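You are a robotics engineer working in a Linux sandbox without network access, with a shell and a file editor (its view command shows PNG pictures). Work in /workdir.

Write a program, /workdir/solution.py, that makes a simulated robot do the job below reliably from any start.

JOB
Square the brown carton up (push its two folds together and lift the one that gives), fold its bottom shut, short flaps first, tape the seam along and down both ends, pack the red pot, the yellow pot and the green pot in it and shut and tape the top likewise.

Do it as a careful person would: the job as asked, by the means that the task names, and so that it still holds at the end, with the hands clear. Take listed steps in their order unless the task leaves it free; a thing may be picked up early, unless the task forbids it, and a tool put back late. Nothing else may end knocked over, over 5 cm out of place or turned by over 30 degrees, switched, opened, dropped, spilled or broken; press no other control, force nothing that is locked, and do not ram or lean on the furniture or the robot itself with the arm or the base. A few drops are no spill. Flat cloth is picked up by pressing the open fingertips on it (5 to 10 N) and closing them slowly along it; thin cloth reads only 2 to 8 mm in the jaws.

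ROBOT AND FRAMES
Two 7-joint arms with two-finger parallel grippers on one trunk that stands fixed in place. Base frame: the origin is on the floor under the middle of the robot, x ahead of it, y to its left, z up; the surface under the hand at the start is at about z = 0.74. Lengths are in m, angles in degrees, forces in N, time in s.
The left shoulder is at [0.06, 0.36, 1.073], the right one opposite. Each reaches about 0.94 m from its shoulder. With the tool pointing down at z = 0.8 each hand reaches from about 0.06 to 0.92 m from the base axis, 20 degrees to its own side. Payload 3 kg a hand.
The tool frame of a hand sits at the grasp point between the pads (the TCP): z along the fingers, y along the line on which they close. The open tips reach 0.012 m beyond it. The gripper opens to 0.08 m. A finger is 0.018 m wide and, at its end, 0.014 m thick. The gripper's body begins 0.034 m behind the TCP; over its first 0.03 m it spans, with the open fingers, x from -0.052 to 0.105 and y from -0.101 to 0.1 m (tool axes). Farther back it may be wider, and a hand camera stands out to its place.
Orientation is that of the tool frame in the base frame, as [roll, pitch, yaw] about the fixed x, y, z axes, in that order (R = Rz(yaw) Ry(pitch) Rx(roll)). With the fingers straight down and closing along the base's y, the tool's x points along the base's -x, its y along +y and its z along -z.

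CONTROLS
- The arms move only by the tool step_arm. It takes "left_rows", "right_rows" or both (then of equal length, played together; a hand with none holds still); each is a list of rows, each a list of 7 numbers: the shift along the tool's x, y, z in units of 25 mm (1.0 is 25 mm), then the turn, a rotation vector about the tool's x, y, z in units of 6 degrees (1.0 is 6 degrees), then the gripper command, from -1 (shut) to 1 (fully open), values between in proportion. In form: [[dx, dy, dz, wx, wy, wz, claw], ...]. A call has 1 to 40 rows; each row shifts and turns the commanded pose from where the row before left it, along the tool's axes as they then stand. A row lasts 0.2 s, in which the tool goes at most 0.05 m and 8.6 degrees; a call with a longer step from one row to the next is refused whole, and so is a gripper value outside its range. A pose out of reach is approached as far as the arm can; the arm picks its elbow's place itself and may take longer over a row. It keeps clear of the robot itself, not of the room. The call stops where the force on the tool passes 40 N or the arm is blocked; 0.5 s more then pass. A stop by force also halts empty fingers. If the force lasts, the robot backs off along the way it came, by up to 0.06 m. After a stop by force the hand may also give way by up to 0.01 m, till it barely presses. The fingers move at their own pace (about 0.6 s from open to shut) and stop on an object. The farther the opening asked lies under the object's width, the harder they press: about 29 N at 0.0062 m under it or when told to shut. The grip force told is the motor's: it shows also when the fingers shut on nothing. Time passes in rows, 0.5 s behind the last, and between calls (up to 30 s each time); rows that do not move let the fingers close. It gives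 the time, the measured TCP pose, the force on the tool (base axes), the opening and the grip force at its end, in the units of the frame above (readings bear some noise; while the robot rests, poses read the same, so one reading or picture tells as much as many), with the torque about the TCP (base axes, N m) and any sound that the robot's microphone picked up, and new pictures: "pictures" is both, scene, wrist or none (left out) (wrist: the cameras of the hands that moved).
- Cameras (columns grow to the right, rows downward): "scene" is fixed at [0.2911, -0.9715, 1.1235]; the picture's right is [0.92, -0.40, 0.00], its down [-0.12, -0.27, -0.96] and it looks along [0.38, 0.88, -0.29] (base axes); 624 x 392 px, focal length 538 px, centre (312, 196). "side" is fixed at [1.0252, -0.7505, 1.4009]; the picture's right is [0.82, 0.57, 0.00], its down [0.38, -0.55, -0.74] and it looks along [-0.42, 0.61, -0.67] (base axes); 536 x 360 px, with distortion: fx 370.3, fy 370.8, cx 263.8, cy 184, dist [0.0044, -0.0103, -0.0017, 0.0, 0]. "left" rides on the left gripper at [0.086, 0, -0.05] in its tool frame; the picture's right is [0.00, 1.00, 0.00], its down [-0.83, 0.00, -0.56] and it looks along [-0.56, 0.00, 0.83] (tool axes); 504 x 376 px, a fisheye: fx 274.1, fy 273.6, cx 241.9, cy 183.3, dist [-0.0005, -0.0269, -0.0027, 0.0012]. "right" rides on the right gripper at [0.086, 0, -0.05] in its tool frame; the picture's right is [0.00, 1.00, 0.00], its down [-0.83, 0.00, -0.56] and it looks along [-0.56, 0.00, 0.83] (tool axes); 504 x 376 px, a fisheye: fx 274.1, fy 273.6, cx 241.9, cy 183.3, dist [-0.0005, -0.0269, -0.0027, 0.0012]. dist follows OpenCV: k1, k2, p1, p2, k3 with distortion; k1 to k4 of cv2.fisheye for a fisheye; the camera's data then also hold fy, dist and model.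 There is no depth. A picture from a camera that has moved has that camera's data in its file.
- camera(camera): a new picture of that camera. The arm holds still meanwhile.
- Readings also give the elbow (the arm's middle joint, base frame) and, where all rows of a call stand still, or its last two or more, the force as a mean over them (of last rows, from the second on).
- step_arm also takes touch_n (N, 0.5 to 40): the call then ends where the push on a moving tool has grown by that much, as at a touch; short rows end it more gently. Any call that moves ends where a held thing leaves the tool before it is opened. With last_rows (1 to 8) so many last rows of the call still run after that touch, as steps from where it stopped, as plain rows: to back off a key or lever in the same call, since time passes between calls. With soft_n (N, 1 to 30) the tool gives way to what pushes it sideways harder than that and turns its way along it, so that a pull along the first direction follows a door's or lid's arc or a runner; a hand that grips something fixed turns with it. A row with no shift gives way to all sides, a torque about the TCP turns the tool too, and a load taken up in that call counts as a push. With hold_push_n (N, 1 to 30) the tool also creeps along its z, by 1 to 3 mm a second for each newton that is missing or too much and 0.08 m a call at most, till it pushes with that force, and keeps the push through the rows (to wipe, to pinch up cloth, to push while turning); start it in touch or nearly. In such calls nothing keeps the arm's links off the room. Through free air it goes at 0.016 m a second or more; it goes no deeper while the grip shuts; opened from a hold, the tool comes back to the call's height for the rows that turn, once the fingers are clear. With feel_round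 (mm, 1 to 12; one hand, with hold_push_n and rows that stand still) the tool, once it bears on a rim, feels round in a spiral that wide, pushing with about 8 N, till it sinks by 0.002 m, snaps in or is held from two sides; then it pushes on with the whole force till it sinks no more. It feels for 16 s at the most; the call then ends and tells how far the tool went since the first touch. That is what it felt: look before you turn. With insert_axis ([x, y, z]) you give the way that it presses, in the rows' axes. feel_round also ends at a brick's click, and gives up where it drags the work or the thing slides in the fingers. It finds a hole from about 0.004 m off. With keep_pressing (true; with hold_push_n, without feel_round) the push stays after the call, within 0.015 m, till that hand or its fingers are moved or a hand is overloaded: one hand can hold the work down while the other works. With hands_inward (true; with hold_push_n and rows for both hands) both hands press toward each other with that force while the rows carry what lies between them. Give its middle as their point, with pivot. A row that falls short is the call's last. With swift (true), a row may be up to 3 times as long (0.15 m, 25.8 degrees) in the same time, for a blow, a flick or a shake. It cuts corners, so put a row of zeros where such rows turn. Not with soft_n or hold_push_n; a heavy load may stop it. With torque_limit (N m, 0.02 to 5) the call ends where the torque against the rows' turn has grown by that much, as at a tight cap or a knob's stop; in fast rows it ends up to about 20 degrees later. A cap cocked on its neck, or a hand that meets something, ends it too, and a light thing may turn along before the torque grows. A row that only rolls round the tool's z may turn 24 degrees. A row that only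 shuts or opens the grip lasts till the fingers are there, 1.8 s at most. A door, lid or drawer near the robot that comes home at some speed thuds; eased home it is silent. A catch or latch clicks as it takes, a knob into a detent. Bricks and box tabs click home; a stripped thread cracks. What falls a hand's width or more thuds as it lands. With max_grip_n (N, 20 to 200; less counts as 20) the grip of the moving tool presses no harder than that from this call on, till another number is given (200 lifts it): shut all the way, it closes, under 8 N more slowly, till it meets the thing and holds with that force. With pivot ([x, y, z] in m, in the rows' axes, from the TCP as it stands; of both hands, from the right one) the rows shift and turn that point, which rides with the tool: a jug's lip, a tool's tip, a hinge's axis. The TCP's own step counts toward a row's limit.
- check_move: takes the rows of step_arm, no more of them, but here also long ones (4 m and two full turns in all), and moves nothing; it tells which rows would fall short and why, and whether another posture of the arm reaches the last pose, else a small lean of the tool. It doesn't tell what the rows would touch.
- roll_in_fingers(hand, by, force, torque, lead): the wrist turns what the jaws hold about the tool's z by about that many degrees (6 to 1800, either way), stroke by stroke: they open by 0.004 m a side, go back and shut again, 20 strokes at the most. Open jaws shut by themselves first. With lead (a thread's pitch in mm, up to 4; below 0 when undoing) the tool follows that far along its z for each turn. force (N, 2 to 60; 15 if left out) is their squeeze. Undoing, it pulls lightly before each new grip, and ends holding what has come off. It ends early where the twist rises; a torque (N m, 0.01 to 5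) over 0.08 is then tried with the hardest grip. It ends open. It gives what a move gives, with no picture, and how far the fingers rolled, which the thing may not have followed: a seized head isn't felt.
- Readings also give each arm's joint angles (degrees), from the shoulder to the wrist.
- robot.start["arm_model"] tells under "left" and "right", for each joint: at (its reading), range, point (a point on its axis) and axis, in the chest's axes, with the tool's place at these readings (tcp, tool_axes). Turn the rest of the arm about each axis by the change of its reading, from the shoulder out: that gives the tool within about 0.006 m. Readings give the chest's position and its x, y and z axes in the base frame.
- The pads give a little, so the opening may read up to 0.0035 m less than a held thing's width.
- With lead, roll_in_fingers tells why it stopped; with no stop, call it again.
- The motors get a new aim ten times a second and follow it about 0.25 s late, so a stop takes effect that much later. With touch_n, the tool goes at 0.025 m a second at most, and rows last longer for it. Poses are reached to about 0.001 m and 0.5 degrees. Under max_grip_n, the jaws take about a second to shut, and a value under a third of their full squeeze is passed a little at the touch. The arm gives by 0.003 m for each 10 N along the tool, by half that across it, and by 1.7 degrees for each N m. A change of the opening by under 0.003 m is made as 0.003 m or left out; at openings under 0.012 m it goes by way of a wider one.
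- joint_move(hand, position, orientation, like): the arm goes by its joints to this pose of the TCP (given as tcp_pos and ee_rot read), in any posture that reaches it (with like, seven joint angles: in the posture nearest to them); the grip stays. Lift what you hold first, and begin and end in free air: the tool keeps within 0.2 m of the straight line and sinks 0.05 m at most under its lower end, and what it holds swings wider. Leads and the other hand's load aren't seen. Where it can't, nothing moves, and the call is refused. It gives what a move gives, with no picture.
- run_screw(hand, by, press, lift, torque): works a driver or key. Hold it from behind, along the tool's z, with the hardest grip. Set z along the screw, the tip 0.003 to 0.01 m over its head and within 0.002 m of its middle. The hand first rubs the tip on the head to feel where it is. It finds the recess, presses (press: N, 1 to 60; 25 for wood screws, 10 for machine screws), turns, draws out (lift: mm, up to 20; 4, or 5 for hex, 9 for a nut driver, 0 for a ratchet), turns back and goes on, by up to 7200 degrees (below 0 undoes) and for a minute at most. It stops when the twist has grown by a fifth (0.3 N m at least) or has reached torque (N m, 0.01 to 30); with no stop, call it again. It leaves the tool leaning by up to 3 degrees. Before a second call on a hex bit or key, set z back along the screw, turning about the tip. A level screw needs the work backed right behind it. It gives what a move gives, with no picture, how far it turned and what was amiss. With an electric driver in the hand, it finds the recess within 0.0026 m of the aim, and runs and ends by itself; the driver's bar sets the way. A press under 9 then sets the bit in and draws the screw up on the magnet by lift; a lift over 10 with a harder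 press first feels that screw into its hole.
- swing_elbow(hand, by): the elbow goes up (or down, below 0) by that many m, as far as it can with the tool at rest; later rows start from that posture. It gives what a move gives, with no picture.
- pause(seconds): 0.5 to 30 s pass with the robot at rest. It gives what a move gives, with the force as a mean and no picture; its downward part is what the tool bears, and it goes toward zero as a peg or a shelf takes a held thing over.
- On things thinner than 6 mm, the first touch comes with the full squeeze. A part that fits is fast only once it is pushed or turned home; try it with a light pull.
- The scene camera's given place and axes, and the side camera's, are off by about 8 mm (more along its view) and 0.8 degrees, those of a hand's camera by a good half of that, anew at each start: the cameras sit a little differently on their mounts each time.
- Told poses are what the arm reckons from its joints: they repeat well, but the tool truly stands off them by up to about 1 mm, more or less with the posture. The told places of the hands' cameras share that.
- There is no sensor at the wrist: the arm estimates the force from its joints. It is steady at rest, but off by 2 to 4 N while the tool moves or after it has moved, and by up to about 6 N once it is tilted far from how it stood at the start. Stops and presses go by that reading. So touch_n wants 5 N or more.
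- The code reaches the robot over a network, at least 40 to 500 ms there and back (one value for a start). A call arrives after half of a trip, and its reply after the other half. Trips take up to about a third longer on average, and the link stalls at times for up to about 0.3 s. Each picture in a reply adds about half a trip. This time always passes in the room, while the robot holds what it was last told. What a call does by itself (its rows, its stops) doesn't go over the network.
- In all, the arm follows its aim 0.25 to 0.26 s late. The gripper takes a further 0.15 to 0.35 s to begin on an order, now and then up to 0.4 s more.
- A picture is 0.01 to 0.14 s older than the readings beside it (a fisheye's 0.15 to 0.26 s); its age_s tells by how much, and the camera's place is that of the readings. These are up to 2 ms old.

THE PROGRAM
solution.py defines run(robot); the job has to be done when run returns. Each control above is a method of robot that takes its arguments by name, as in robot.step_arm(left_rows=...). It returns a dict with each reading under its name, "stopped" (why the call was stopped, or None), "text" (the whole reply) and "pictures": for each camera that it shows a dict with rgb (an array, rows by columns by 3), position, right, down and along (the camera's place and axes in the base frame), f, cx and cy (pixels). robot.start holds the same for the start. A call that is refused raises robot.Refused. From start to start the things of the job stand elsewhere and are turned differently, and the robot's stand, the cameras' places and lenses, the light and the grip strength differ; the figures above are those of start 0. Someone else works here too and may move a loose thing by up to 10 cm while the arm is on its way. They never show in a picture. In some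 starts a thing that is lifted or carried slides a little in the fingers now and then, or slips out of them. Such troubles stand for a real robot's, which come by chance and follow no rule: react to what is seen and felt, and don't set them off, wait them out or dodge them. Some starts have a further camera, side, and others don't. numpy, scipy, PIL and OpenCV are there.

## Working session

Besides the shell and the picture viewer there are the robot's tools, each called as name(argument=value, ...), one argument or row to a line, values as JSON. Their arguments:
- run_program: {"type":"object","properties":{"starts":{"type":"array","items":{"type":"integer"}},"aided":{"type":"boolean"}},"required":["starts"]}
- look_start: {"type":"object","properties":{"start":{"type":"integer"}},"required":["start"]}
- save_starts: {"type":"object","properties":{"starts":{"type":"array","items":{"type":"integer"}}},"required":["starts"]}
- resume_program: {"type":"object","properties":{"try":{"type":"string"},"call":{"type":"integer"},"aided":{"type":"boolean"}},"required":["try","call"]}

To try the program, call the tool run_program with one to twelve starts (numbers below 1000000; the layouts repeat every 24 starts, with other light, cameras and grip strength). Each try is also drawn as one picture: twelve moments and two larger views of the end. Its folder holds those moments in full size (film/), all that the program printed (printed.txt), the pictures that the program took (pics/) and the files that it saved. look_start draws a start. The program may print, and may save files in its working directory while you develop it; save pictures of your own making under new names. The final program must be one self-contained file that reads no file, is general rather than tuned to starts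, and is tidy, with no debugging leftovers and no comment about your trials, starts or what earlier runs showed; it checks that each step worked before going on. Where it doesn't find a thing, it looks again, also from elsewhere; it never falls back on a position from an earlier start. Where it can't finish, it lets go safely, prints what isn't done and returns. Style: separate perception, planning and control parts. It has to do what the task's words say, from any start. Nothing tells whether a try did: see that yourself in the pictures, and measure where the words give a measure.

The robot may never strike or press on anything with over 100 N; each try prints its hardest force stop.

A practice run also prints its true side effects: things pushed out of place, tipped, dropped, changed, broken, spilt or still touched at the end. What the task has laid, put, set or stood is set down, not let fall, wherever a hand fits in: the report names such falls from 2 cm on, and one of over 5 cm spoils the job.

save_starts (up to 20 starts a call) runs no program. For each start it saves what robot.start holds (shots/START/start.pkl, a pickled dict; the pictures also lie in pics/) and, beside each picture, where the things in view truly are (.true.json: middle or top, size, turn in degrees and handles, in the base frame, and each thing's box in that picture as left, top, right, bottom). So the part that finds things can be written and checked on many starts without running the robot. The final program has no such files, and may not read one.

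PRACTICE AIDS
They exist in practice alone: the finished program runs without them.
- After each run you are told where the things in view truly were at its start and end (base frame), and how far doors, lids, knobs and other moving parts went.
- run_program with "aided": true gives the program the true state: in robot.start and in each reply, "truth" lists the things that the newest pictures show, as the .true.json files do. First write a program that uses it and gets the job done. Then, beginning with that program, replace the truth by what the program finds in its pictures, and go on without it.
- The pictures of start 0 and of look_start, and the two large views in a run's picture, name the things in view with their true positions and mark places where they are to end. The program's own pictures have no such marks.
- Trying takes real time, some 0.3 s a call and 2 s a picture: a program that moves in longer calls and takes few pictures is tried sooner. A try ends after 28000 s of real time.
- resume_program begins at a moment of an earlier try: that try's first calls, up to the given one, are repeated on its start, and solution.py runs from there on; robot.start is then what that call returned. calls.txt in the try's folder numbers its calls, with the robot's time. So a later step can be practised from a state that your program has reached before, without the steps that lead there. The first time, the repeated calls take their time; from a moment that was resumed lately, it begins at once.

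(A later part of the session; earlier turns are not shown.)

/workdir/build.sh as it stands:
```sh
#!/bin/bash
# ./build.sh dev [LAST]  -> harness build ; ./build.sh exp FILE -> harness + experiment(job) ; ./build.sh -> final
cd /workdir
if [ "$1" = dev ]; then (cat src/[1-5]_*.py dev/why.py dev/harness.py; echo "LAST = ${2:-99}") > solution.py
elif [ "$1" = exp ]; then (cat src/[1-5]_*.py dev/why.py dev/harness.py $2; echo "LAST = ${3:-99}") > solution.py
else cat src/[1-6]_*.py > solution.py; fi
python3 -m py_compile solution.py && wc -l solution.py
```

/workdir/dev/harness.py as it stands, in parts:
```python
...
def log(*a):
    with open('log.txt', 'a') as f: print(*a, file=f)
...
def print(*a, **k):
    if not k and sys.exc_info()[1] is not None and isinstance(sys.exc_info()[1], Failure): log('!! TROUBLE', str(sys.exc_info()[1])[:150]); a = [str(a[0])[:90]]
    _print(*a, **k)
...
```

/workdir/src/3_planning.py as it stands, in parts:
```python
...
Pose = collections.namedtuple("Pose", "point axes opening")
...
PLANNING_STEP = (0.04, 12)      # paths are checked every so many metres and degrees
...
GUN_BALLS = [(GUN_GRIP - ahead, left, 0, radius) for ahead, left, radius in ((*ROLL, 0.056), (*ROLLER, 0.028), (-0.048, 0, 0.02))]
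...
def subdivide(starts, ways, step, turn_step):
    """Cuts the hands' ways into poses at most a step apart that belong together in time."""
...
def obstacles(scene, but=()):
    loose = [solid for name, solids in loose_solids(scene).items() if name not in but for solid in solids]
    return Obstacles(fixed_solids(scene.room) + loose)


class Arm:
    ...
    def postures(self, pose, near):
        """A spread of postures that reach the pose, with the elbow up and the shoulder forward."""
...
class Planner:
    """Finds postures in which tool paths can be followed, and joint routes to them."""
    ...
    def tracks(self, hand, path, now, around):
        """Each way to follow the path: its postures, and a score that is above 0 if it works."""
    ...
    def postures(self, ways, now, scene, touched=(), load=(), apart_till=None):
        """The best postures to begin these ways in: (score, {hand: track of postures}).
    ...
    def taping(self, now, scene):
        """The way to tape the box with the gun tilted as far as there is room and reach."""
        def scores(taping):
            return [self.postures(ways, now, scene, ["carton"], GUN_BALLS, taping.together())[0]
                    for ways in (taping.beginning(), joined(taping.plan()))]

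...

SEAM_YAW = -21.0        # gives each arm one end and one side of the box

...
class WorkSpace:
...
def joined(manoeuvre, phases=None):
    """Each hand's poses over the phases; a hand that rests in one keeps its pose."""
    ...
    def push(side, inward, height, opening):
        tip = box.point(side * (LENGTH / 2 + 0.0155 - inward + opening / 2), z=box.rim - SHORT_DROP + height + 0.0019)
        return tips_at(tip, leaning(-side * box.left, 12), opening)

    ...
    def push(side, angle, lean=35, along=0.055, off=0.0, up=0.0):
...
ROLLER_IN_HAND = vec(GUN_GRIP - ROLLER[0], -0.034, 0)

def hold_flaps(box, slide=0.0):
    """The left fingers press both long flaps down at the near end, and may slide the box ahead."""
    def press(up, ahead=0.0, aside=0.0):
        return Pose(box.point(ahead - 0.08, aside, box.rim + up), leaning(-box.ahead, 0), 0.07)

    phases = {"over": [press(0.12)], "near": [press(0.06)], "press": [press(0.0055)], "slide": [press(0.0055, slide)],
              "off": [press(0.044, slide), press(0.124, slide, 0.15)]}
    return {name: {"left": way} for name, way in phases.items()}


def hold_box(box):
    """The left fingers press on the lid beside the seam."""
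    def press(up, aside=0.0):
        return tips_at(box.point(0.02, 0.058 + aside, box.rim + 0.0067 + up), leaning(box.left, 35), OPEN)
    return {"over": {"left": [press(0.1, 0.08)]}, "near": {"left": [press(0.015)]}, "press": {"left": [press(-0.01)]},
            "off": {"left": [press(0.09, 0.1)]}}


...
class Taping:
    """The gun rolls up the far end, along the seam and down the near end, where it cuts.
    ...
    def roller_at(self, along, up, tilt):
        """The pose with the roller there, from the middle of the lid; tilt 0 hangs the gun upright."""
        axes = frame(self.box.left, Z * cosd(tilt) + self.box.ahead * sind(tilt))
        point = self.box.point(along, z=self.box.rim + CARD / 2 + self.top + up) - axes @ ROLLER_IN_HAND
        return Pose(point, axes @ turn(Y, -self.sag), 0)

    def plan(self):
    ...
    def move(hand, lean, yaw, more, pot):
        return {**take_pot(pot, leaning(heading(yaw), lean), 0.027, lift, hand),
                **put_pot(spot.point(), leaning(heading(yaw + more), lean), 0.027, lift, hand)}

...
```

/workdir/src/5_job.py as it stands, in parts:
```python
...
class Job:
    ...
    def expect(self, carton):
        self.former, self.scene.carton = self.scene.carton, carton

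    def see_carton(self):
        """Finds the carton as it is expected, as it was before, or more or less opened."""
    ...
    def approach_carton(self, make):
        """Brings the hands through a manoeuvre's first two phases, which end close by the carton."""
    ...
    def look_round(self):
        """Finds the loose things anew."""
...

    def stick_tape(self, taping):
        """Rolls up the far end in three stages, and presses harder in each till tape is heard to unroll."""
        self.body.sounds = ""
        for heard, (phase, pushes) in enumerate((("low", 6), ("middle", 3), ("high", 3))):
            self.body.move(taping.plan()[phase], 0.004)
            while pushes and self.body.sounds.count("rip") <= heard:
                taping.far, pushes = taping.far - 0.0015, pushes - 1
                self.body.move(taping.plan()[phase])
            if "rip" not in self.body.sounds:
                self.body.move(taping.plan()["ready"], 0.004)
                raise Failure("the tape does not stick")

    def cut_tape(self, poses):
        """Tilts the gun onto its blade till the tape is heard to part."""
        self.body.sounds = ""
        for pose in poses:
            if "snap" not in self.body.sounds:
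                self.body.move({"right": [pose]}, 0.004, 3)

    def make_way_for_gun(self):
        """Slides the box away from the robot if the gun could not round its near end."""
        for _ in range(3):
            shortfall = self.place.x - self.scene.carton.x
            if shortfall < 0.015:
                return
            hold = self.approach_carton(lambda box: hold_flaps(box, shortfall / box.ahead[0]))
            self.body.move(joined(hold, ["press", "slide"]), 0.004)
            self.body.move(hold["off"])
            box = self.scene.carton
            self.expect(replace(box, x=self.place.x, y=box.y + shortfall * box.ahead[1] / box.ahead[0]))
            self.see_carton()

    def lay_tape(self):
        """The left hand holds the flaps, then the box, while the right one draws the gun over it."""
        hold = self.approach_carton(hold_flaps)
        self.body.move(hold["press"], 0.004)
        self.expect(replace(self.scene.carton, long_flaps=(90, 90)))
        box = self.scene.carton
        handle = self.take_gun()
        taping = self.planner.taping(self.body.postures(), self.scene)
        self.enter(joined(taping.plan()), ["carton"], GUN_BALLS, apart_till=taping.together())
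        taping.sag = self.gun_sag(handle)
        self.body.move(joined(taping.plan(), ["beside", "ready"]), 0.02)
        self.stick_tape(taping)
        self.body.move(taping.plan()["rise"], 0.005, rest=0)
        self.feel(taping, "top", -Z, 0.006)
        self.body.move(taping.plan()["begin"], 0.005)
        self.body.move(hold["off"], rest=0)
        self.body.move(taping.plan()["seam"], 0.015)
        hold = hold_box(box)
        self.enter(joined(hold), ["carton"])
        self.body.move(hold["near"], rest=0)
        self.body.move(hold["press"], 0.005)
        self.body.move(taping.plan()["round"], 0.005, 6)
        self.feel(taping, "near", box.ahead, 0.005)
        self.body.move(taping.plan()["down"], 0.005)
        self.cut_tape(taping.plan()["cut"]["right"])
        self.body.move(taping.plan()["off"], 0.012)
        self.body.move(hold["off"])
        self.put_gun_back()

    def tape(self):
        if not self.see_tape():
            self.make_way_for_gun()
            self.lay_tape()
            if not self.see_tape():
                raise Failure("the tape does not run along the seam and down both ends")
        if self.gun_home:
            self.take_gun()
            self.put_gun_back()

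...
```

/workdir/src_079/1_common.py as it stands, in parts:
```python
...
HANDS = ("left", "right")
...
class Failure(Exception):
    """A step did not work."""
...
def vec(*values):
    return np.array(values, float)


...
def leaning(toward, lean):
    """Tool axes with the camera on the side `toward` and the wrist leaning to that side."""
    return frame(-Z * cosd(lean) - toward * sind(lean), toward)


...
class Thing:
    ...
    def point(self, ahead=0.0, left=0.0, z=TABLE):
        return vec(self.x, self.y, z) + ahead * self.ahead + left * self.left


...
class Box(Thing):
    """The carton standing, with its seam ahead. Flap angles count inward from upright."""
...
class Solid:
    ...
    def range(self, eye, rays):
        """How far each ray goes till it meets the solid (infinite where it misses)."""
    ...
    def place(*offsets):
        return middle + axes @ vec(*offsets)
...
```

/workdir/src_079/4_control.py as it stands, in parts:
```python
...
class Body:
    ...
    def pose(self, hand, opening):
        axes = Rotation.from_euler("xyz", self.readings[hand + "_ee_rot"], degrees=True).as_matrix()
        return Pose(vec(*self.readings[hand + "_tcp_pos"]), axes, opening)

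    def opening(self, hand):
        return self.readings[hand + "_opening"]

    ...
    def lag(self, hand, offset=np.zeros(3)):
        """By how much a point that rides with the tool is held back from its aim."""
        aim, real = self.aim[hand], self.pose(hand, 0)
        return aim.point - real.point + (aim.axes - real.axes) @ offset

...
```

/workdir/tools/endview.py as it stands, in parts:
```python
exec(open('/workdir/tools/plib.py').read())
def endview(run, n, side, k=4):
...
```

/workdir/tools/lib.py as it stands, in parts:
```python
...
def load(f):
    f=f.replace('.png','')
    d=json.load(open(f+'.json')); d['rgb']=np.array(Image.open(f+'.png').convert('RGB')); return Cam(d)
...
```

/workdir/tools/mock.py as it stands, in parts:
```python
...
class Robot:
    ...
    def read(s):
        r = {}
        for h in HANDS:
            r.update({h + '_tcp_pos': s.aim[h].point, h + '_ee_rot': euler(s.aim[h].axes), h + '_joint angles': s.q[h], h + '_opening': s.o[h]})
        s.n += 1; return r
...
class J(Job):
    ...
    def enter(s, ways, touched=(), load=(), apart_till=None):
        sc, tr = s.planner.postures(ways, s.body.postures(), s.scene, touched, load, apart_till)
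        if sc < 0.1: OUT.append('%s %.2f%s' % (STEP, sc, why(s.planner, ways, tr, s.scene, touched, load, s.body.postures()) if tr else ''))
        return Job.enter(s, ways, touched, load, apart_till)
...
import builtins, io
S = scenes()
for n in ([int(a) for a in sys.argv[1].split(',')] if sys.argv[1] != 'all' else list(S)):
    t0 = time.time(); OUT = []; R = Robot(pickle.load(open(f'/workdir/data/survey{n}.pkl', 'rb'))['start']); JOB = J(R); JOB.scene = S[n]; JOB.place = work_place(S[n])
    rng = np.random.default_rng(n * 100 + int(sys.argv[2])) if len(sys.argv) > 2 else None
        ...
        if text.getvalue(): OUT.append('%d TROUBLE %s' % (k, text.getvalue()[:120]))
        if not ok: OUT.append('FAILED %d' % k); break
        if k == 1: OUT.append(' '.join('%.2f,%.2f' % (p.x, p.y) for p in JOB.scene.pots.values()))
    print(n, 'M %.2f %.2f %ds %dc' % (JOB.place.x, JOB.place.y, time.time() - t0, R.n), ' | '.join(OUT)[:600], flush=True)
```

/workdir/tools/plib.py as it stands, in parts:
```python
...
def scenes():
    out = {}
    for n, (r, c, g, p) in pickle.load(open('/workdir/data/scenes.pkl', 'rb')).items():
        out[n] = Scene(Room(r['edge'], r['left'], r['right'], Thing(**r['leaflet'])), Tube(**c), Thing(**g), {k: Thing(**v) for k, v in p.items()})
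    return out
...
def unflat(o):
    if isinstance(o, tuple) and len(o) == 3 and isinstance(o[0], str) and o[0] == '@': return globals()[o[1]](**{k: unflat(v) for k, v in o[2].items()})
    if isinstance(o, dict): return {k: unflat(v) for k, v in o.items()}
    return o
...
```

```bash
cd /workdir && cat > /tmp/t4.py <<'EOF'
exec(open('/workdir/tools/plib.py').read())
k,n,clock,pos,st,start = pickle.load(open('/workdir/runs/079_start41/state07.pkl','rb')); st=unflat(st)
sc=st['scene']; P=Planner(start); sc.gun=None; sc.pots={}; sc.room.leaflet=None
now=vec(-20,46,-4,64,0,70,0)
print(P.arms['right'].low, P.arms['right'].high)
for y in (-0.12,-0.09,-0.06,-0.03):
  print('y',y)
  for x in (0.54,0.56,0.58,0.60,0.62):
    o=[]
    for yaw in (-29,-25,-21,-17,-13,-9):
        sc.carton=Box(x,y,yaw,long_flaps=(90,90),short_flaps=(92,92))
        ways=joined(Taping(sc.carton,45).plan()); path=subdivide({'right':ways['right'][0]},ways,*PLANNING_STEP)['right']
        tr,s=P.tracks('right',path,now,obstacles(sc)); i=s.argmax(); A=P.arms['right']; m=np.minimum(tr[i]-A.low,A.high-tr[i])
        o.append('%5.2f j%d@%d'%(s[i],m.min(0).argmin()+1,m.min(1).argmin()))
    print('  ',x,*o)
sc.carton=Box(0.57,-0.06,-21,long_flaps=(90,90),short_flaps=(92,92))
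ways=joined(Taping(sc.carton,45).plan()); path=subdivide({'right':ways['right'][0]},ways,*PLANNING_STEP)['right']
tr,s=P.tracks('right',path,now,obstacles(sc)); i=s.argmax(); print(np.sort(s)[::-1][:8].round(2)); print(tr[i][::3].round())
EOF
OMP_NUM_THREADS=1 python3 /tmp/t4.py
```

```text
[-164.  -99. -164.    6. -164.  -33. -209.] [164.  99. 164. 174. 164. 179. 119.]
y -0.12
   0.54 -35.08 j5@30 -0.01 j5@31 -0.10 j4@32 -14.28 j4@31 -24.30 j4@31 -33.15 j4@30
   0.56 -14.89 j5@30  0.14 j4@32  0.06 j4@32  0.00 j4@32 -0.03 j4@32 -17.51 j4@31
   0.58 -0.08 j5@31  0.28 j4@32  0.22 j4@32  0.17 j4@32  0.04 j4@32 -0.00 j4@31
   0.6  0.09 j5@31  0.44 j4@32  0.38 j4@32  0.34 j4@32  0.21 j4@32  0.08 j4@31
   0.62  0.23 j5@31  0.52 j4@32  0.46 j4@32  0.41 j4@32  0.28 j4@32 -2.57 j7@6
y -0.09
   0.54 -56.84 j5@29 -14.04 j5@31  0.10 j4@32  0.03 j4@32 -0.03 j4@32 -0.06 j4@32
   0.56 -37.58 j5@30 -0.06 j5@31  0.25 j4@32  0.18 j4@32  0.13 j4@32 -0.00 j4@32
   0.58 -19.64 j5@30  0.13 j5@31  0.39 j4@32  0.33 j4@32  0.20 j4@32  0.19 j4@32
   0.6 -0.78 j5@31  0.28 j5@31  0.46 j4@32  0.41 j4@32  0.38 j4@32  0.22 j4@32
   0.62  0.00 j5@32  0.41 j5@32  0.62 j4@32  0.49 j4@32  0.32 j4@31 -4.57 j7@6
y -0.06
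   0.54 -75.56 j5@28 -35.09 j5@30 -0.01 j5@31  0.23 j4@32  0.16 j4@32  0.03 j4@32
   0.56 -57.28 j5@29 -13.98 j5@30  0.17 j5@31  0.35 j4@32  0.23 j4@32  0.18 j4@32
   0.58 -38.17 j5@30 -0.07 j5@31  0.31 j5@31  0.44 j4@32  0.38 j4@32  0.38 j4@32
   0.6 -25.00 j5@30  0.06 j5@32  0.47 j5@31  0.58 j4@32  0.44 j4@32  0.30 j7@6
   0.62 -13.08 j5@31  0.17 j5@32  0.58 j5@34  0.57 j4@32  0.38 j7@6 -6.53 j7@6
y -0.03
   0.54 -92.52 j5@28 -51.80 j5@29 -8.76 j5@31  0.21 j5@31  0.28 j4@32  0.22 j4@32
   0.56 -75.10 j5@28 -32.46 j5@30 -0.04 j5@31  0.37 j5@31  0.42 j4@32  0.37 j4@32
   0.58 -62.45 j5@29 -18.71 j5@30  0.12 j5@32  0.54 j5@31  0.56 j4@32  0.41 j4@32
   0.6 -48.12 j5@29 -5.02 j5@31  0.24 j5@34  0.67 j5@34  0.54 j7@6  0.36 j7@6
   0.62 -33.84 j5@30 -0.05 j5@34  0.40 j5@31  0.64 j5@32  0.33 j7@6 -671.37 j2@8
[0.25 0.23 0.22 0.22 0.2  0.17 0.16 0.13]
[[-63.  56.  86. 113.  60.  30.  56.]
 [-45.  61.  73.  96.  60.  32.  77.]
 [-36.  70.  62.  83.  58.  40.  96.]
 [-39.  66.  64.  88.  60.  38.  97.]
 [-41.  63.  66.  91.  61.  37.  97.]
 [-52.  60.  80. 108.  67.  26.  62.]
 [-59.  65.  92. 120.  72.  14.  30.]
 [-60.  78. 101. 128.  91.  -1.   5.]
 [-65.  62. 101. 137. 129.  13. -25.]
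 [-71.  48. 108. 148. 142.  27. -42.]
 [-75.  32. 119. 160. 155.  46. -71.]
 [-70.  25. 113. 161. 153.  54. -68.]
 [-67.  26. 106. 159. 147.  53. -52.]
 [-69.  30. 105. 156. 143.  48. -43.]
 [-68.  29. 110. 160. 152.  51. -51.]
 [-77.  45. 122. 152. 154.  28. -43.]]
```

```bash
cd /workdir && ls tools/mock_extra.py 2>/dev/null; python3 - <<'EOF'
p='tools/mock.py'; s=open(p).read()
s=s.replace("        if sc < 0.1: OUT.append(","        if 'carton' in touched: MINS[STEP] = min(MINS.get(STEP, 9), sc)\n        if sc < 0.1: OUT.append(")
s=s.replace("t0 = time.time(); OUT = [];","t0 = time.time(); OUT = []; MINS = {};")
s=s.replace("        if not ok: OUT.append('FAILED","        if k == 4: JOB.scene.carton.yaw += float(os.environ.get('DYAW', -2)); JOB.scene.carton.x -= 0.006\n        if not ok: OUT.append('FAILED")
s=s.replace("R.n), ' | '.join(OUT)[:600]","R.n), '{' + ' '.join('%s:%d' % (k, v * 100) for k, v in MINS.items() if v < .45) + '}', ' | '.join(OUT)[:600]")
s=s.replace("S = scenes()","S = scenes(); SEAM_YAW = float(os.environ.get('YAW', SEAM_YAW))")
open(p,'w').write(s)
EOF
export OMP_NUM_THREADS=1; (YAW=-21 python3 tools/mock.py all > /tmp/m21.txt 2>&1 &) ; YAW=-16 timeout 570 python3 tools/mock.py all > /tmp/m16.txt 2>&1; for f in /tmp/m21.txt /tmp/m16.txt; do sed -E 's/\| [0-9.,-]+ [0-9.,-]+ [0-9.,-]+ //; s/\} [0-9.,-]+ [0-9.,-]+ [0-9.,-]+/}/; s/ [0-9]+s [0-9]+c//' $f | cut -c1-200; done
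```

```text
0 M 0.60 -0.06 {7:19 12:32 15:39} | tilt 45 | tilt 45
1 M 0.67 -0.06 {8:40 10:43 12:26} | tilt 45 | tilt 40
2 M 0.62 -0.06 {7:35 12:30} | tilt 45 | tilt 45
3 M 0.57 -0.06 {4:40 7:0 12:34 15:16} | 7 -0.01[r j5 m2@30, arms -0.068 /46] | tilt 35 | tilt 25
4 M 0.61 -0.06 {7:29 12:31} | tilt 45 | tilt 45
5 M 0.62 -0.06 {7:35 12:30} | tilt 45 | 12 bring | tilt 45
6 M 0.62 -0.06 {7:34 12:30} | tilt 45 | tilt 45
7 M 0.62 -0.06 {7:35 12:30} | tilt 45 | tilt 45
8 M 0.62 -0.06 {7:35 12:30} | tilt 45 | tilt 45
9 M 0.62 -0.06 {7:35 12:30} | tilt 45 | 10 bring | 10 0.06[l j2 m3@3, l mob0.018@3, l link2-fixed 0.015@3, l hand1-fixed 0.003@12 /19] | tilt 45
10 M 0.57 -0.06 {7:0 12:34 15:16} | 7 -0.01[r j5 m2@31, arms -0.062 /47] | tilt 45 | tilt 45
11 M 0.60 -0.06 {7:21 12:32} | tilt 45 | tilt 45
12 M 0.66 -0.06 {12:27} | tilt 45 | tilt 45
14 M 0.59 -0.06 {7:16 12:32 15:36} | tilt 45 | tilt 45
15 M 0.62 -0.06 {7:35 12:30} | tilt 45 | tilt 45
16 M 0.62 -0.11 {4:24 12:21} | tilt 45 | 12 bring | tilt 45
17 M 0.57 -0.06 {7:0 12:34 15:17} | 7 -0.01[r j5 m2@31, arms -0.062 /47] | tilt 45 | tilt 35
18 M 0.61 -0.06 {7:27 12:31} | tilt 45 | tilt 45
19 M 0.62 -0.06 {7:35 12:30} | tilt 45 | tilt 45
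20 M 0.61 -0.06 {7:25 8:38 12:31} | tilt 45 | tilt 45
21 M 0.62 -0.06 {7:35 12:30} | tilt 45 | 12 bring | tilt 45
23 M 0.62 -0.06 {7:35 12:30} | tilt 45 | tilt 45
0 M 0.60 -0.06 {12:25} | tilt 45 | 10 bring | tilt 40
1 M 0.67 -0.06 {12:20} | tilt 35 | tilt 30
2 M 0.62 -0.06 {12:23} | tilt 45 | tilt 45
3 M 0.57 -0.06 {4:40 7:34 12:27 15:28} | tilt 30 | tilt 20
4 M 0.61 -0.06 {12:24} | tilt 45 | 10 bring | tilt 40
5 M 0.62 -0.06 {12:23} | tilt 45 | tilt 45
6 M 0.62 -0.06 {12:23} | tilt 45 | tilt 40
7 M 0.62 -0.06 {12:23} | tilt 45 | tilt 45
8 M 0.62 -0.06 {12:23} | tilt 45 | tilt 45
9 M 0.62 -0.06 {12:23} | tilt 45 | 10 bring | tilt 45
10 M 0.57 -0.06 {7:34 12:26 15:28} | tilt 45 | tilt 35
11 M 0.60 -0.06 {8:39 12:25} | tilt 45 | tilt 40
12 M 0.66 -0.06 {8:40 12:21} | tilt 40 | tilt 35
14 M 0.59 -0.06 {12:25} | tilt 45 | tilt 45
15 M 0.62 -0.06 {12:23} | tilt 45 | 11 bring | tilt 45
16 M 0.62 -0.11 {4:24 7:44 12:15} | tilt 45 | tilt 45
17 M 0.57 -0.06 {7:34 12:27 15:28} | tilt 40 | tilt 30
18 M 0.61 -0.06 {12:24} | tilt 45 | tilt 40
19 M 0.62 -0.06 {12:23} | tilt 45 | tilt 45
20 M 0.61 -0.06 {12:24} | tilt 45 | tilt 45
21 M 0.62 -0.06 {12:23} | tilt 45 | 12 bring | tilt 45
23 M 0.62 -0.06 {12:23} | tilt 45 | tilt 45
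```

```bash
cd /workdir && python3 - <<'EOF'
p='src/3_planning.py'; s=open(p).read()
s=s.replace("SEAM_YAW = -21.0 ","SEAM_YAW = -17.0 ")
old=s[s.index("def hold_flaps(box, slide=0.0):"):s.index("def hold_box(box):")]
new='''def over_seam(box, along, up, aside=0.0):
    """The pose with one finger over each long flap."""
    return Pose(box.point(along, aside, box.rim + up), leaning(-box.ahead, 0), 0.07)


def slide_box(box, goal):
    """The left fingers press on the middle of the lid and slide the box over the table."""
    phases = {"over": [over_seam(box, 0, 0.12)], "near": [over_seam(box, 0, 0.06)],
              "slide": [over_seam(box, 0, 0.0055), over_seam(goal, 0, 0.0055)], "off": [over_seam(goal, 0, 0.12)]}
    return {name: {"left": way} for name, way in phases.items()}


def hold_flaps(box):
    """The left fingers press both long flaps down at the near end."""
    phases = {"over": [(0.12,)], "near": [(0.06,)], "press": [(0.0055,)], "off": [(0.044,), (0.124, 0.15)]}
    return {name: {"left": [over_seam(box, -0.08, *step) for step in steps]} for name, steps in phases.items()}


'''
s=s.replace(old,new)
open(p,'w').write(s)
p='src/5_job.py'; s=open(p).read()
old=s[s.index("    def make_way_for_gun(self):"):s.index("    def lay_tape(self):")]
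new='''    def bring_box_in_reach(self):
        """Slides the box back to the work place if the gun could not go round it where it stands."""
        for _ in range(3):
            box = replace(self.scene.carton, long_flaps=(90, 90))
            ways = joined(Taping(box, 10).plan())
            if self.planner.postures(ways, self.body.postures(), self.scene, ["carton"], GUN_BALLS)[0] > 0:
                return
            goal = replace(self.scene.carton, x=self.place.x, y=self.place.y, yaw=self.place.yaw)
            plan = self.approach_carton(lambda carton: slide_box(carton, goal))
            self.body.move(plan["slide"], 0.004, 1.5)
            self.body.move(plan["off"])
            self.expect(goal)
            self.see_carton()

'''
s=s.replace(old,new).replace("self.make_way_for_gun()","self.bring_box_in_reach()")
s=s.replace('''            box = replace(self.scene.carton, long_flaps=(90, 90))
            ways = joined(Taping(box, 10).plan())
            if self.planner.postures(ways, self.body.postures(), self.scene, ["carton"], GUN_BALLS)[0] > 0:
''','''            shut = replace(self.scene, carton=replace(self.scene.carton, long_flaps=(90, 90)), gun=None)
            ways = joined(Taping(shut.carton, 10).plan())
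            if self.planner.postures(ways, self.body.postures(), shut, ["carton"], GUN_BALLS)[0] > 0:
''')
open(p,'w').write(s)
EOF
cat > dev/x7.py <<'EOF'
FORCE = '079_start41/state07'
FROM = '079_start41'
def experiment(job):
    b = job.body
    b.aim = {h: b.pose(h, round(b.opening(h), 2)) for h in HANDS}
    job.place.yaw = -17
    job.look_round()
    return True
EOF
./build.sh exp dev/x7.py 7
```

```text
2211 solution.py
```

resume_program(
  try="079_start41",
  call=275,
  aided=true,
)

```text
start 41: the program ran to its end; ended at 562 s after 98 calls; force stops 0; side effects: none; picture: runs/082_start41/film.png
truly, at the start (base frame, m): brown carton middle [0.671, -0.167, 0.742], turned -92.0 degrees; red pot middle [0.55, 0.119, 0.76], turned -1.0 degrees; brown carton inside top [0.626, -0.165, 0.818], turned -92.0 degrees; yellow pot middle [0.502, -0.014, 0.76], turned 105.0 degrees; green pot middle [0.699, 0.071, 0.76], turned -85.0 degrees; brown carton back bottom flap middle [0.576, -0.313, 0.751], turned to 0.0 degrees (shut 90.0, open 0.0); brown carton right bottom flap middle [0.578, -0.348, 0.744], turned to -0.0 degrees (shut 90.0, open 0.0); brown carton front bottom flap middle [0.582, -0.163, 0.742], turned to 0.0 degrees (shut 90.0, open 0.0); brown carton back wall middle [0.665, -0.316, 0.751], turned to 178.0 degrees (shut 90.0, open 0.0); brown carton right wall middle [0.663, -0.352, 0.744], turned to 2.0 degrees (shut 90.0, open 0.0); brown carton left bottom flap middle [0.588, -0.128, 0.748], turned to 0.0 degrees (shut 90.0, open 0.0); brown carton left wall middle [0.672, -0.132, 0.748], turned to 2.0 degrees (shut 90.0, open 0.0); brown carton back top flap middle [0.754, -0.32, 0.751], turned to 0.0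 degrees (shut 90.0, open 0.0); brown carton right top flap middle [0.748, -0.355, 0.744], turned to -0.0 degrees (shut 90.0, open 0.0); brown carton front top flap middle [0.76, -0.17, 0.742], turned to 0.0 degrees (shut 90.0, open 0.0); brown carton left top flap middle [0.757, -0.135, 0.748], turned to 0.0 degrees (shut 90.0, open 0.0)
truly, at the end (base frame, m): brown carton middle [0.597, 0.021, 0.866], turned 163.0 degrees; red pot middle [0.566, 0.2, 0.76], turned -1.0 degrees; brown carton inside top [0.574, -0.053, 0.911], turned 163.0 degrees; yellow pot middle [0.476, 0.246, 0.76], turned 105.0 degrees; green pot middle [0.731, 0.14, 0.76], turned -85.0 degrees; brown carton right bottom flap middle [0.502, -0.032, 0.913], turned to 90.8 degrees (shut 90.0, open 0.0); brown carton back bottom flap middle [0.559, -0.089, 0.917], turned to 90.2 degrees (shut 90.0, open 0.0); brown carton front bottom flap middle [0.585, -0.016, 0.917], turned to 90.4 degrees (shut 90.0, open 0.0); brown carton right wall middle [0.465, -0.02, 0.866], turned to 88.6 degrees (shut 90.0, open 0.0); brown carton back wall middle [0.548, -0.125, 0.866], turned to 91.4 degrees (shut 90.0, open 0.0); brown carton left bottom flap middle [0.643, -0.073, 0.912], turned to 91.3 degrees (shut 90.0, open 0.0); brown carton left wall middle [0.679, -0.085, 0.866], turned to 88.6 degrees (shut 90.0, open 0.0); brown carton right top flap middle [0.466, -0.019, 0.782], turned to -0.0 degrees (shut 90.0, open 0.0); brown carton back top flap middle [0.548, -0.125, 0.778], turned to 0.6 degrees (shut 90.0, open 0.0); brown carton front top flap middle [0.596, 0.02, 0.778], turned to 1.5 degrees (shut 90.0, open 0.0); brown carton left top flap middle [0.679, -0.085, 0.782], turned to 0.0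 degrees (shut 90.0, open 0.0)
truly, parts that move: brown carton back bottom flap turns from 90 (shut) to 0 (open) degrees: 0 at the start, 0 to 90.5 on the way, 90.2 at the end; brown carton right bottom flap turns from 90 (shut) to 0 (open) degrees: -0 at the start, -0 to 92.4 on the way, 90.8 at the end; brown carton front bottom flap turns from 90 (shut) to 0 (open) degrees: 0 at the start, 0 to 90.5 on the way, 90.4 at the end; brown carton back wall turns from 90 (shut) to 0 (open) degrees: 178 at the start, 91.4 to 178 on the way, 91.4 at the end; brown carton right wall turns from 90 (shut) to 0 (open) degrees: 2 at the start, 2 to 88.6 on the way, 88.6 at the end; brown carton left bottom flap turns from 90 (shut) to 0 (open) degrees: 0 at the start, 0 to 94.6 on the way, 91.3 at the end; brown carton left wall turns from 90 (shut) to 0 (open) degrees: 2 at the start, 2 to 88.6 on the way, 88.6 at the end; brown carton back top flap turns from 90 (shut) to 0 (open) degrees: 0 at the start, 0 to 1.3 on the way, 0.6 at the end
done 284 calls
```

```bash
cd /workdir && cat runs/082_start41/log.txt | cut -c1-150 | sed 's/taping.plan()//' | tail -n +5 | head -70
```

```text
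== 7 tape the bottom call 194
 #195 cam l #196 cam r ov0.99    find_carton B(0.5398 -0.0448 -23.3 88.6 0.0 53/52 89/92) | front [0.573, 0.024, 0.866] yaw 157.0 tilt 90 M [ 0.5405 -
 #197 cam l #198 cam r #201 cam l #202 cam r ov0.98 #203 416s creep(list(plan.values())[1]) l lag[-0.2 0.2 0.4] F[-0 -1 -0] o69.6   
 #204 cam l #205 cam r ov0.98 #206 422s ["slide"], 0.004, 1.5) l lag[0.7 1.0 -8.0] F[-5 3 13] o68.4   
 #207 423s ["off"]) l lag[0.4 -0.5 0.4] F[-0 1 -2] o69.6   
 #210 cam l #211 cam r ov0.97    find_carton B(0.5693 -0.0601 -18.1 88.3 0.0 54/54 89/92) | front [0.595, 0.012, 0.866] yaw 162.0 tilt 90 M [ 0.569  -
 #214 cam l #215 cam r ov0.99 #216 433s creep(list(plan.values())[1]) l lag[0.3 0.2 0.4] F[-1 -0 0] o69.6   
 #217 cam l #218 cam r ov0.99 #219 437s hold["press"], 0.004) l lag[-0.4 0.7 -8.0] F[-3 1 16] o68.2   
 #222 cam r ov0.97    find_gun T(0.5791 -0.5681 -4.1) | [[0.578, -0.568, 0.769]] -4.0
 #223 448s creep(plan["grip"]) r lag[-0.5 -0.9 0.6] F[1 1 -0] o60.0   
 #224 cam r ov0.99 #225 450s grip(hand, 0) r lag[-0.0 -1.1 -0.2] F[0 1 0] o22.0   G21
 INHAND red ta [-30.  18.   0.] tilt 0 #226 cam r    handle_width 147.0
 #227 452s ["lift"], 0.025) r lag[0.1 -0.5 0.3] F[1 2 -6] o22.0 roller[-0.1 -1.   1.4]  
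 INHAND red ta [-30.  17.   0.] tilt 1 #228 cam r    handle_width 147.5
    tilt 40
 INHAND red ta [-30.  17.   0.] tilt 91 #231 cam r    handle_width 153.0
 #232 461s joined(, ["beside", "ready r lag[-0.3 -0.5 -0.1] F[-1 -2 -5] o22.0 roller[-1.4 -1.4  0.9]  
 #233 463s [phase], 0.004) r lag[-1.1 0.7 0.5] F[3 -4 -5] o22.0 roller[-2.5  1.   2.2]  
 #234 464s [phase]) r lag[-1.7 1.1 0.2] F[3 -4 -6] o22.0 roller[-3.5  1.4  2.4]  
 #235 465s [phase]) r lag[-1.5 1.0 -0.6] F[4 -4 -6] o22.2 roller[-3.4  1.2  1.8] rip 
 #236 466s [phase], 0.004) r lag[-0.9 0.4 0.4] F[4 -4 -6] o22.4 roller[-2.8  0.7  2.8]  
 #237 467s [phase]) r lag[-1.1 0.8 -0.1] F[4 -4 -5] o22.6 roller[-3.1  1.2  2.3] rip 
 #238 469s [phase], 0.004) r lag[-0.9 1.6 0.3] F[4 -4 -6] o22.8 roller[-2.8  1.9  2.7] rip 
 #239 477s ["rise"], 0.005, rest=0) r lag[0.3 -0.4 0.2] F[-2 -1 -5] o22.0 roller[ 0.9 -0.8  0.1] rip 
 #240 479s [face], 0.004) r lag[0.7 -0.9 -4.2] F[1 -3 8] o22.0 roller[ 0.3 -1.5 -4.2]  
 #241 480s [face], 0.004) r lag[0.4 -1.2 -6.4] F[0 -4 14] o22.0 roller[ 0.3 -1.8 -6.4]  
 #242 482s ["begin"], 0.005) r lag[-0.9 -1.1 -6.2] F[1 -4 14] o22.0 roller[-3.5 -1.5 -6.1] rip, rip 
 #243 485s hold["off"], rest=0) l lag[0.3 0.1 0.1] F[-1 -1 -2] o69.6 roller[-3.4 -2.2 -6.1]  
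 #244 488s ["seam"], 0.015) r lag[-1.4 -0.6 -5.4] F[2 -4 13] o22.0 roller[-5.1 -0.5 -5.7] rip, rip 
 #247 494s hold["near"], rest=0) l lag[0.2 -0.1 0.0] F[-0 -1 -2] o79.6 roller[-4.4 -0.9 -5.6]  
 #248 496s hold["press"], 0.005) l lag[0.3 0.1 -9.9] F[-5 2 19] o79.6 roller[-4.3 -0.8 -5.6]  
 #249 504s ["round"], 0.005, 6) r lag[0.8 -0.7 -0.2] F[-1 -4 -4] o22.0 roller[ 0.8 -0.3 -0.5]  
 #250 505s ["round"], 0.005, 6) r lag[0.2 -0.3 -0.4] F[0 -3 -6] o22.0 roller[ 0.2  0.1 -0.7]  
 #251 507s [face], 0.004) r lag[0.7 -0.6 -0.7] F[-2 -3 -6] o22.0 roller[ 0.7 -0.2 -1. ]  
 #252 508s [face], 0.004) r lag[1.6 -1.1 -1.3] F[-4 -2 -4] o22.0 roller[ 2.3 -0.7 -0.6] rip 
 #253 509s [face], 0.004) r lag[2.0 -1.2 -0.9] F[-5 -1 -5] o22.2 roller[ 2.9 -1.2 -0. ]  
 #254 510s [face], 0.004) r lag[2.2 -1.2 -0.8] F[-5 -0 -3] o22.4 roller[ 3.1 -1.5  0.3]  
 #255 512s ["down"], 0.005) r lag[1.0 -0.6 -1.2] F[-5 -2 -4] o22.6 roller[ 2.  -0.9 -0.1] rip 
 #256 514s {"right": [pose]}, 0.004, 3) r lag[0.3 0.0 0.1] F[-2 -3 -6] o22.6 roller[ 1.1 -0.1  0.7]  
 #257 516s {"right": [pose]}, 0.004, 3) r lag[0.2 -0.1 -0.3] F[-1 -3 -6] o22.8 roller[ 0.1  0.2 -0.5]  
 #258 517s {"right": [pose]}, 0.004, 3) r lag[0.6 -0.1 -0.4] F[-2 -2 -6] o22.8 roller[ 0.2  0.1 -0.7] snap 
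 #259 521s ["off"], 0.012) r lag[0.7 0.6 -0.8] F[-0 -4 -7] o22.8 roller[ 0.5  0.6 -0.9]  
 #260 523s hold["off"]) l lag[0.1 -0.3 -0.4] F[1 -2 -0] o79.6 roller[ 0.1  0.4 -0.8]  
 #264 533s ["lower"], 0.015) r lag[-0.0 -0.6 0.5] F[2 0 -5] o22.0 roller[ 0.1 -0.2  0.1]  
  #265 FAIL step_arm a move was cut short: stopped in row 9 (right hand): the force on the tool changed by as much as was asked; the commanded pose no
 #266 538s grip(hand, plan["off"][hand][0].opening) r lag[-0.3 0.2 -0.1] F[-1 1 -1] o60.0 roller[-0.3  0.2 -0.1]  G0
 #267 541s ["off"], 0.02) r lag[0.3 0.1 -0.4] F[2 1 -1] o60.0   
 #271 cam l #272 cam r ov0.99    find_carton B(0.5726 -0.0529 -16.9 88.2 0.0 86/86 89/92) | front [0.597, 0.021, 0.866] yaw 163.0 tilt 90 M [ 0.5725 -
 #273 cam l #274 cam r    taped 1.00
 #277 cam l #282 cam r    taped 1.00
    taped 1.00
== done
```

```bash
cd /workdir && python3 - <<'EOF'
p='src/5_job.py'; s=open(p).read()
old=s[s.index("    def stick_tape(self, taping):"):s.index("    def cut_tape(self, poses):")]
new='''    def press_tape(self, taping, phase):
        """Rolls on to that part of the far end, and presses harder till tape is heard to unroll."""
        self.body.sounds = ""
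        self.body.move(taping.plan()[phase], 0.004)
        for _ in range(4):
            if "rip" not in self.body.sounds:
                taping.far = max(taping.far - 0.0015, -0.01)
                self.body.move(taping.plan()[phase])

    def start_tape(self, taping):
        """Sticks the tape's end on. A weak grip bears a quick dab better than a steady push."""
        self.press_tape(taping, "low")
        for dab in itertools.count():
            if "rip" in self.body.sounds:
                return
            self.body.move(taping.plan()["ready"])
            if dab == 4:
                raise Failure("the tape does not stick")
            self.body.move(taping.plan()["low"])

'''
s=s.replace(old,new)
s=s.replace('''        self.stick_tape(taping)
''','''        self.start_tape(taping)
        self.press_tape(taping, "middle")
        self.press_tape(taping, "high")
''')
open(p,'w').write(s)
EOF
cat > dev/x8.py <<'EOF'
FORCE = '079_start41/state07'
FROM = '079_start41'
def experiment(job):
    b = job.body
    b.aim = {h: b.pose(h, 0) for h in HANDS}
    job.held = {'right': 'gun'}
    box = job.scene.carton = Box(0.5625, -0.0548, -22.4, 89.9, False, (90, 90), (92, 92))
    t = Taping(box, 0, math.log(188 / 145) / 0.033)
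    b.aim['right'] = t.roller_at(t.REACH + 0.008, -0.05, 0)
    b.move(t.plan()['ready'])
    job.start_tape(t); job.press_tape(t, 'middle'); job.press_tape(t, 'high')
EOF
./build.sh exp dev/x8.py
```

```text
2224 solution.py
```

resume_program(
  try="079_start41",
  call=252,
  aided=true,
)

```text
start 41: the program crashed; ended at 383 s after 15 calls; force stops 0; side effects: mail carton back bottom is still touched; mail carton front bottom is still touched; mail gun is still touched; picture: runs/083_start41/film.png
truly, at the start (base frame, m): brown carton middle [0.671, -0.167, 0.742], turned -92.0 degrees; red pot middle [0.55, 0.119, 0.76], turned -1.0 degrees; brown carton inside top [0.626, -0.165, 0.818], turned -92.0 degrees; yellow pot middle [0.502, -0.014, 0.76], turned 105.0 degrees; green pot middle [0.699, 0.071, 0.76], turned -85.0 degrees; brown carton back bottom flap middle [0.576, -0.313, 0.751], turned to 0.0 degrees (shut 90.0, open 0.0); brown carton right bottom flap middle [0.578, -0.348, 0.744], turned to -0.0 degrees (shut 90.0, open 0.0); brown carton front bottom flap middle [0.582, -0.163, 0.742], turned to 0.0 degrees (shut 90.0, open 0.0); brown carton back wall middle [0.665, -0.316, 0.751], turned to 178.0 degrees (shut 90.0, open 0.0); brown carton right wall middle [0.663, -0.352, 0.744], turned to 2.0 degrees (shut 90.0, open 0.0); brown carton left bottom flap middle [0.588, -0.128, 0.748], turned to 0.0 degrees (shut 90.0, open 0.0); brown carton left wall middle [0.672, -0.132, 0.748], turned to 2.0 degrees (shut 90.0, open 0.0); brown carton back top flap middle [0.754, -0.32, 0.751], turned to 0.0 degrees (shut 90.0, open 0.0); brown carton right top flap middle [0.748, -0.355, 0.744], turned to -0.0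 degrees (shut 90.0, open 0.0); brown carton front top flap middle [0.76, -0.17, 0.742], turned to 0.0 degrees (shut 90.0, open 0.0); brown carton left top flap middle [0.757, -0.135, 0.748], turned to 0.0 degrees (shut 90.0, open 0.0)
truly, at the end (base frame, m): brown carton middle [0.594, 0.015, 0.866], turned 157.0 degrees; red pot middle [0.566, 0.2, 0.76], turned -1.0 degrees; brown carton inside top [0.565, -0.056, 0.911], turned 157.0 degrees; yellow pot middle [0.476, 0.246, 0.76], turned 105.0 degrees; green pot middle [0.731, 0.14, 0.76], turned -85.0 degrees; brown carton right bottom flap middle [0.495, -0.028, 0.913], turned to 90.0 degrees (shut 90.0, open 0.0); red tape gun middle [0.732, -0.128, 1.011], turned -113.0 degrees; brown carton right wall middle [0.46, -0.013, 0.866], turned to 89.1 degrees (shut 90.0, open 0.0); brown carton back bottom flap middle [0.548, -0.091, 0.917], turned to 90.3 degrees (shut 90.0, open 0.0); brown carton front bottom flap middle [0.579, -0.02, 0.917], turned to 90.3 degrees (shut 90.0, open 0.0); brown carton back wall middle [0.533, -0.126, 0.866], turned to 90.9 degrees (shut 90.0, open 0.0); brown carton right top flap middle [0.46, -0.013, 0.781], turned to -0.0 degrees (shut 90.0, open 0.0); brown carton left bottom flap middle [0.632, -0.083, 0.913], turned to 90.0 degrees (shut 90.0, open 0.0); brown carton left wall middle [0.667, -0.099, 0.866], turned to 89.1 degrees (shut 90.0, open 0.0); brown carton back top flap middle [0.533, -0.125, 0.778], turned to 1.3 degrees (shut 90.0, open 0.0); brown carton front top flap middle [0.594, 0.014, 0.778], turned to 0.9 degrees (shut 90.0, open 0.0)
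truly, parts that move: brown carton back bottom flap turns from 90 (shut) to 0 (open) degrees: 0 at the start, -4 to 90.3 on the way, 90.3 at the end; brown carton right bottom flap turns from 90 (shut) to 0 (open) degrees: -0 at the start, -0 to 161 on the way, 90 at the end; brown carton front bottom flap turns from 90 (shut) to 0 (open) degrees: 0 at the start, -4.4 to 90.3 on the way, 90.3 at the end; brown carton back wall turns from 90 (shut) to 0 (open) degrees: 178 at the start, 45 to 178 on the way, 90.9 at the end; brown carton right wall turns from 90 (shut) to 0 (open) degrees: 2 at the start, 2 to 135 on the way, 89.1 at the end; brown carton left bottom flap turns from 90 (shut) to 0 (open) degrees: 0 at the start, 0 to 164.1 on the way, 90 at the end; brown carton left wall turns from 90 (shut) to 0 (open) degrees: 2 at the start, 2 to 135 on the way, 89.1 at the end; brown carton back top flap turns from 90 (shut) to 0 (open) degrees: 0 at the start, -0.3 to 1.5 on the way, 1.3 at the end
Traceback (most recent call last):
  File "solution.py", line 2201, in run
    if 'experiment' in globals() and not experiment(job): return
                                         ~~~~~~~~~~^^^^^
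  File "solution.py", line 2223, in experiment
    job.start_tape(t); job.press_tape(t, 'middle'); job.press_tape(t, 'high')
    ~~~~~~~~~~~~~~^^^
  File "solution.py", line 1951, in start_tape
    raise Failure("the tape does not stick")
<run_path>.Failure: the tape does not stick
```

```bash
cd /workdir && cat runs/083_start41/log.txt | cut -c1-150 | sed 's/taping.plan()//'
```

```text
 #187 369s  r lag[0.2 0.3 -0.0] F[-0 -2 -5] o22.0 roller[ 0.3  0.3 -0. ]  
 #188 370s [phase], 0.004) r lag[-0.8 0.9 0.2] F[3 -5 -5] o22.0 roller[-2.9  2.   0.6]  
 #189 371s [phase]) r lag[-0.9 1.2 -0.2] F[4 -4 -5] o22.0 roller[-3.8  2.2  0.4]  
 #190 372s [phase]) r lag[-0.9 0.6 0.1] F[4 -5 -5] o22.0 roller[-3.7  2.2  0.6]  
 #191 373s [phase]) r lag[-0.5 0.7 0.6] F[4 -4 -5] o22.4 roller[-3.5  2.   1.2]  
 #192 374s [phase]) r lag[-1.1 0.6 0.5] F[4 -4 -5] o22.4 roller[-3.9  2.2  1.1]  
 #193 375s ["ready"]) r lag[0.1 0.4 0.4] F[-1 -2 -5] o22.0 roller[0.2 0.4 0.4]  
 #194 376s ["low"]) r lag[-1.0 0.9 0.2] F[4 -6 -5] o22.4 roller[-4.2  2.7  0.9]  
 #195 377s ["ready"]) r lag[0.6 -0.2 -0.0] F[-0 -2 -5] o22.0 roller[ 0.6 -0.2 -0. ]  
 #196 378s ["low"]) r lag[-0.6 1.2 0.5] F[4 -4 -5] o22.4 roller[-3.7  2.6  1.2]  
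 #197 379s ["ready"]) r lag[0.5 0.1 -0.4] F[-1 -2 -5] o22.0 roller[ 0.5  0.1 -0.4]  
 #198 380s ["low"]) r lag[-1.0 1.1 0.0] F[4 -4 -5] o22.4 roller[-4.1  2.5  0.7]  
 #199 381s ["ready"]) r lag[0.7 -0.2 -0.3] F[-1 -2 -6] o22.0 roller[ 0.7 -0.2 -0.3]  
 #200 382s ["low"]) r lag[-0.9 1.0 0.1] F[4 -3 -6] o22.4 roller[-3.8  2.4  0.7]  
 #201 383s ["ready"]) r lag[-0.1 -0.1 -0.4] F[-0 -2 -5] o22.0 roller[-0.1 -0.1 -0.4]  
```

```bash
cd /workdir && cat > dev/x8.py <<'EOF'
FORCE = '079_start41/state07'
FROM = '079_start41'
def experiment(job):
    b = job.body
    b.aim = {h: b.pose(h, 0) for h in HANDS}
    job.held = {'right': 'gun'}
    box = job.scene.carton = Box(0.5625, -0.0548, -22.4, 89.9, False, (90, 90), (92, 92))
    t = Taping(box, 0, math.log(188 / 145) / 0.033)
    b.aim['right'] = t.roller_at(t.REACH + 0.008, -0.05, 0)
    def go(out, up, step=0.049, tilt=0):
        b.sounds = ''; b.move({'right': [t.roller_at(t.REACH + out, up, tilt)]}, step)
        if out < 0: print('%.0f %.0f: %.1f o%.1f' % (out * 1000, up * 1000, -b.lag('right', ROLLER_IN_HAND) @ box.ahead * 1000, b.opening('right') * 1000), b.sounds)
        return 'rip' in b.sounds
    for back, deep in ((0.015, -0.009), (0.025, -0.009), (0.035, -0.012)):
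        go(back, -0.045, 0.02)
        if go(deep, -0.045): return
    go(0.008, -0.05, 0.02)
    for up in (-0.05, -0.044, -0.038, -0.032, -0.026, -0.02, -0.014):
        if go(-0.007, up, 0.003): return
EOF
./build.sh exp dev/x8.py
```

```text
2232 solution.py
```

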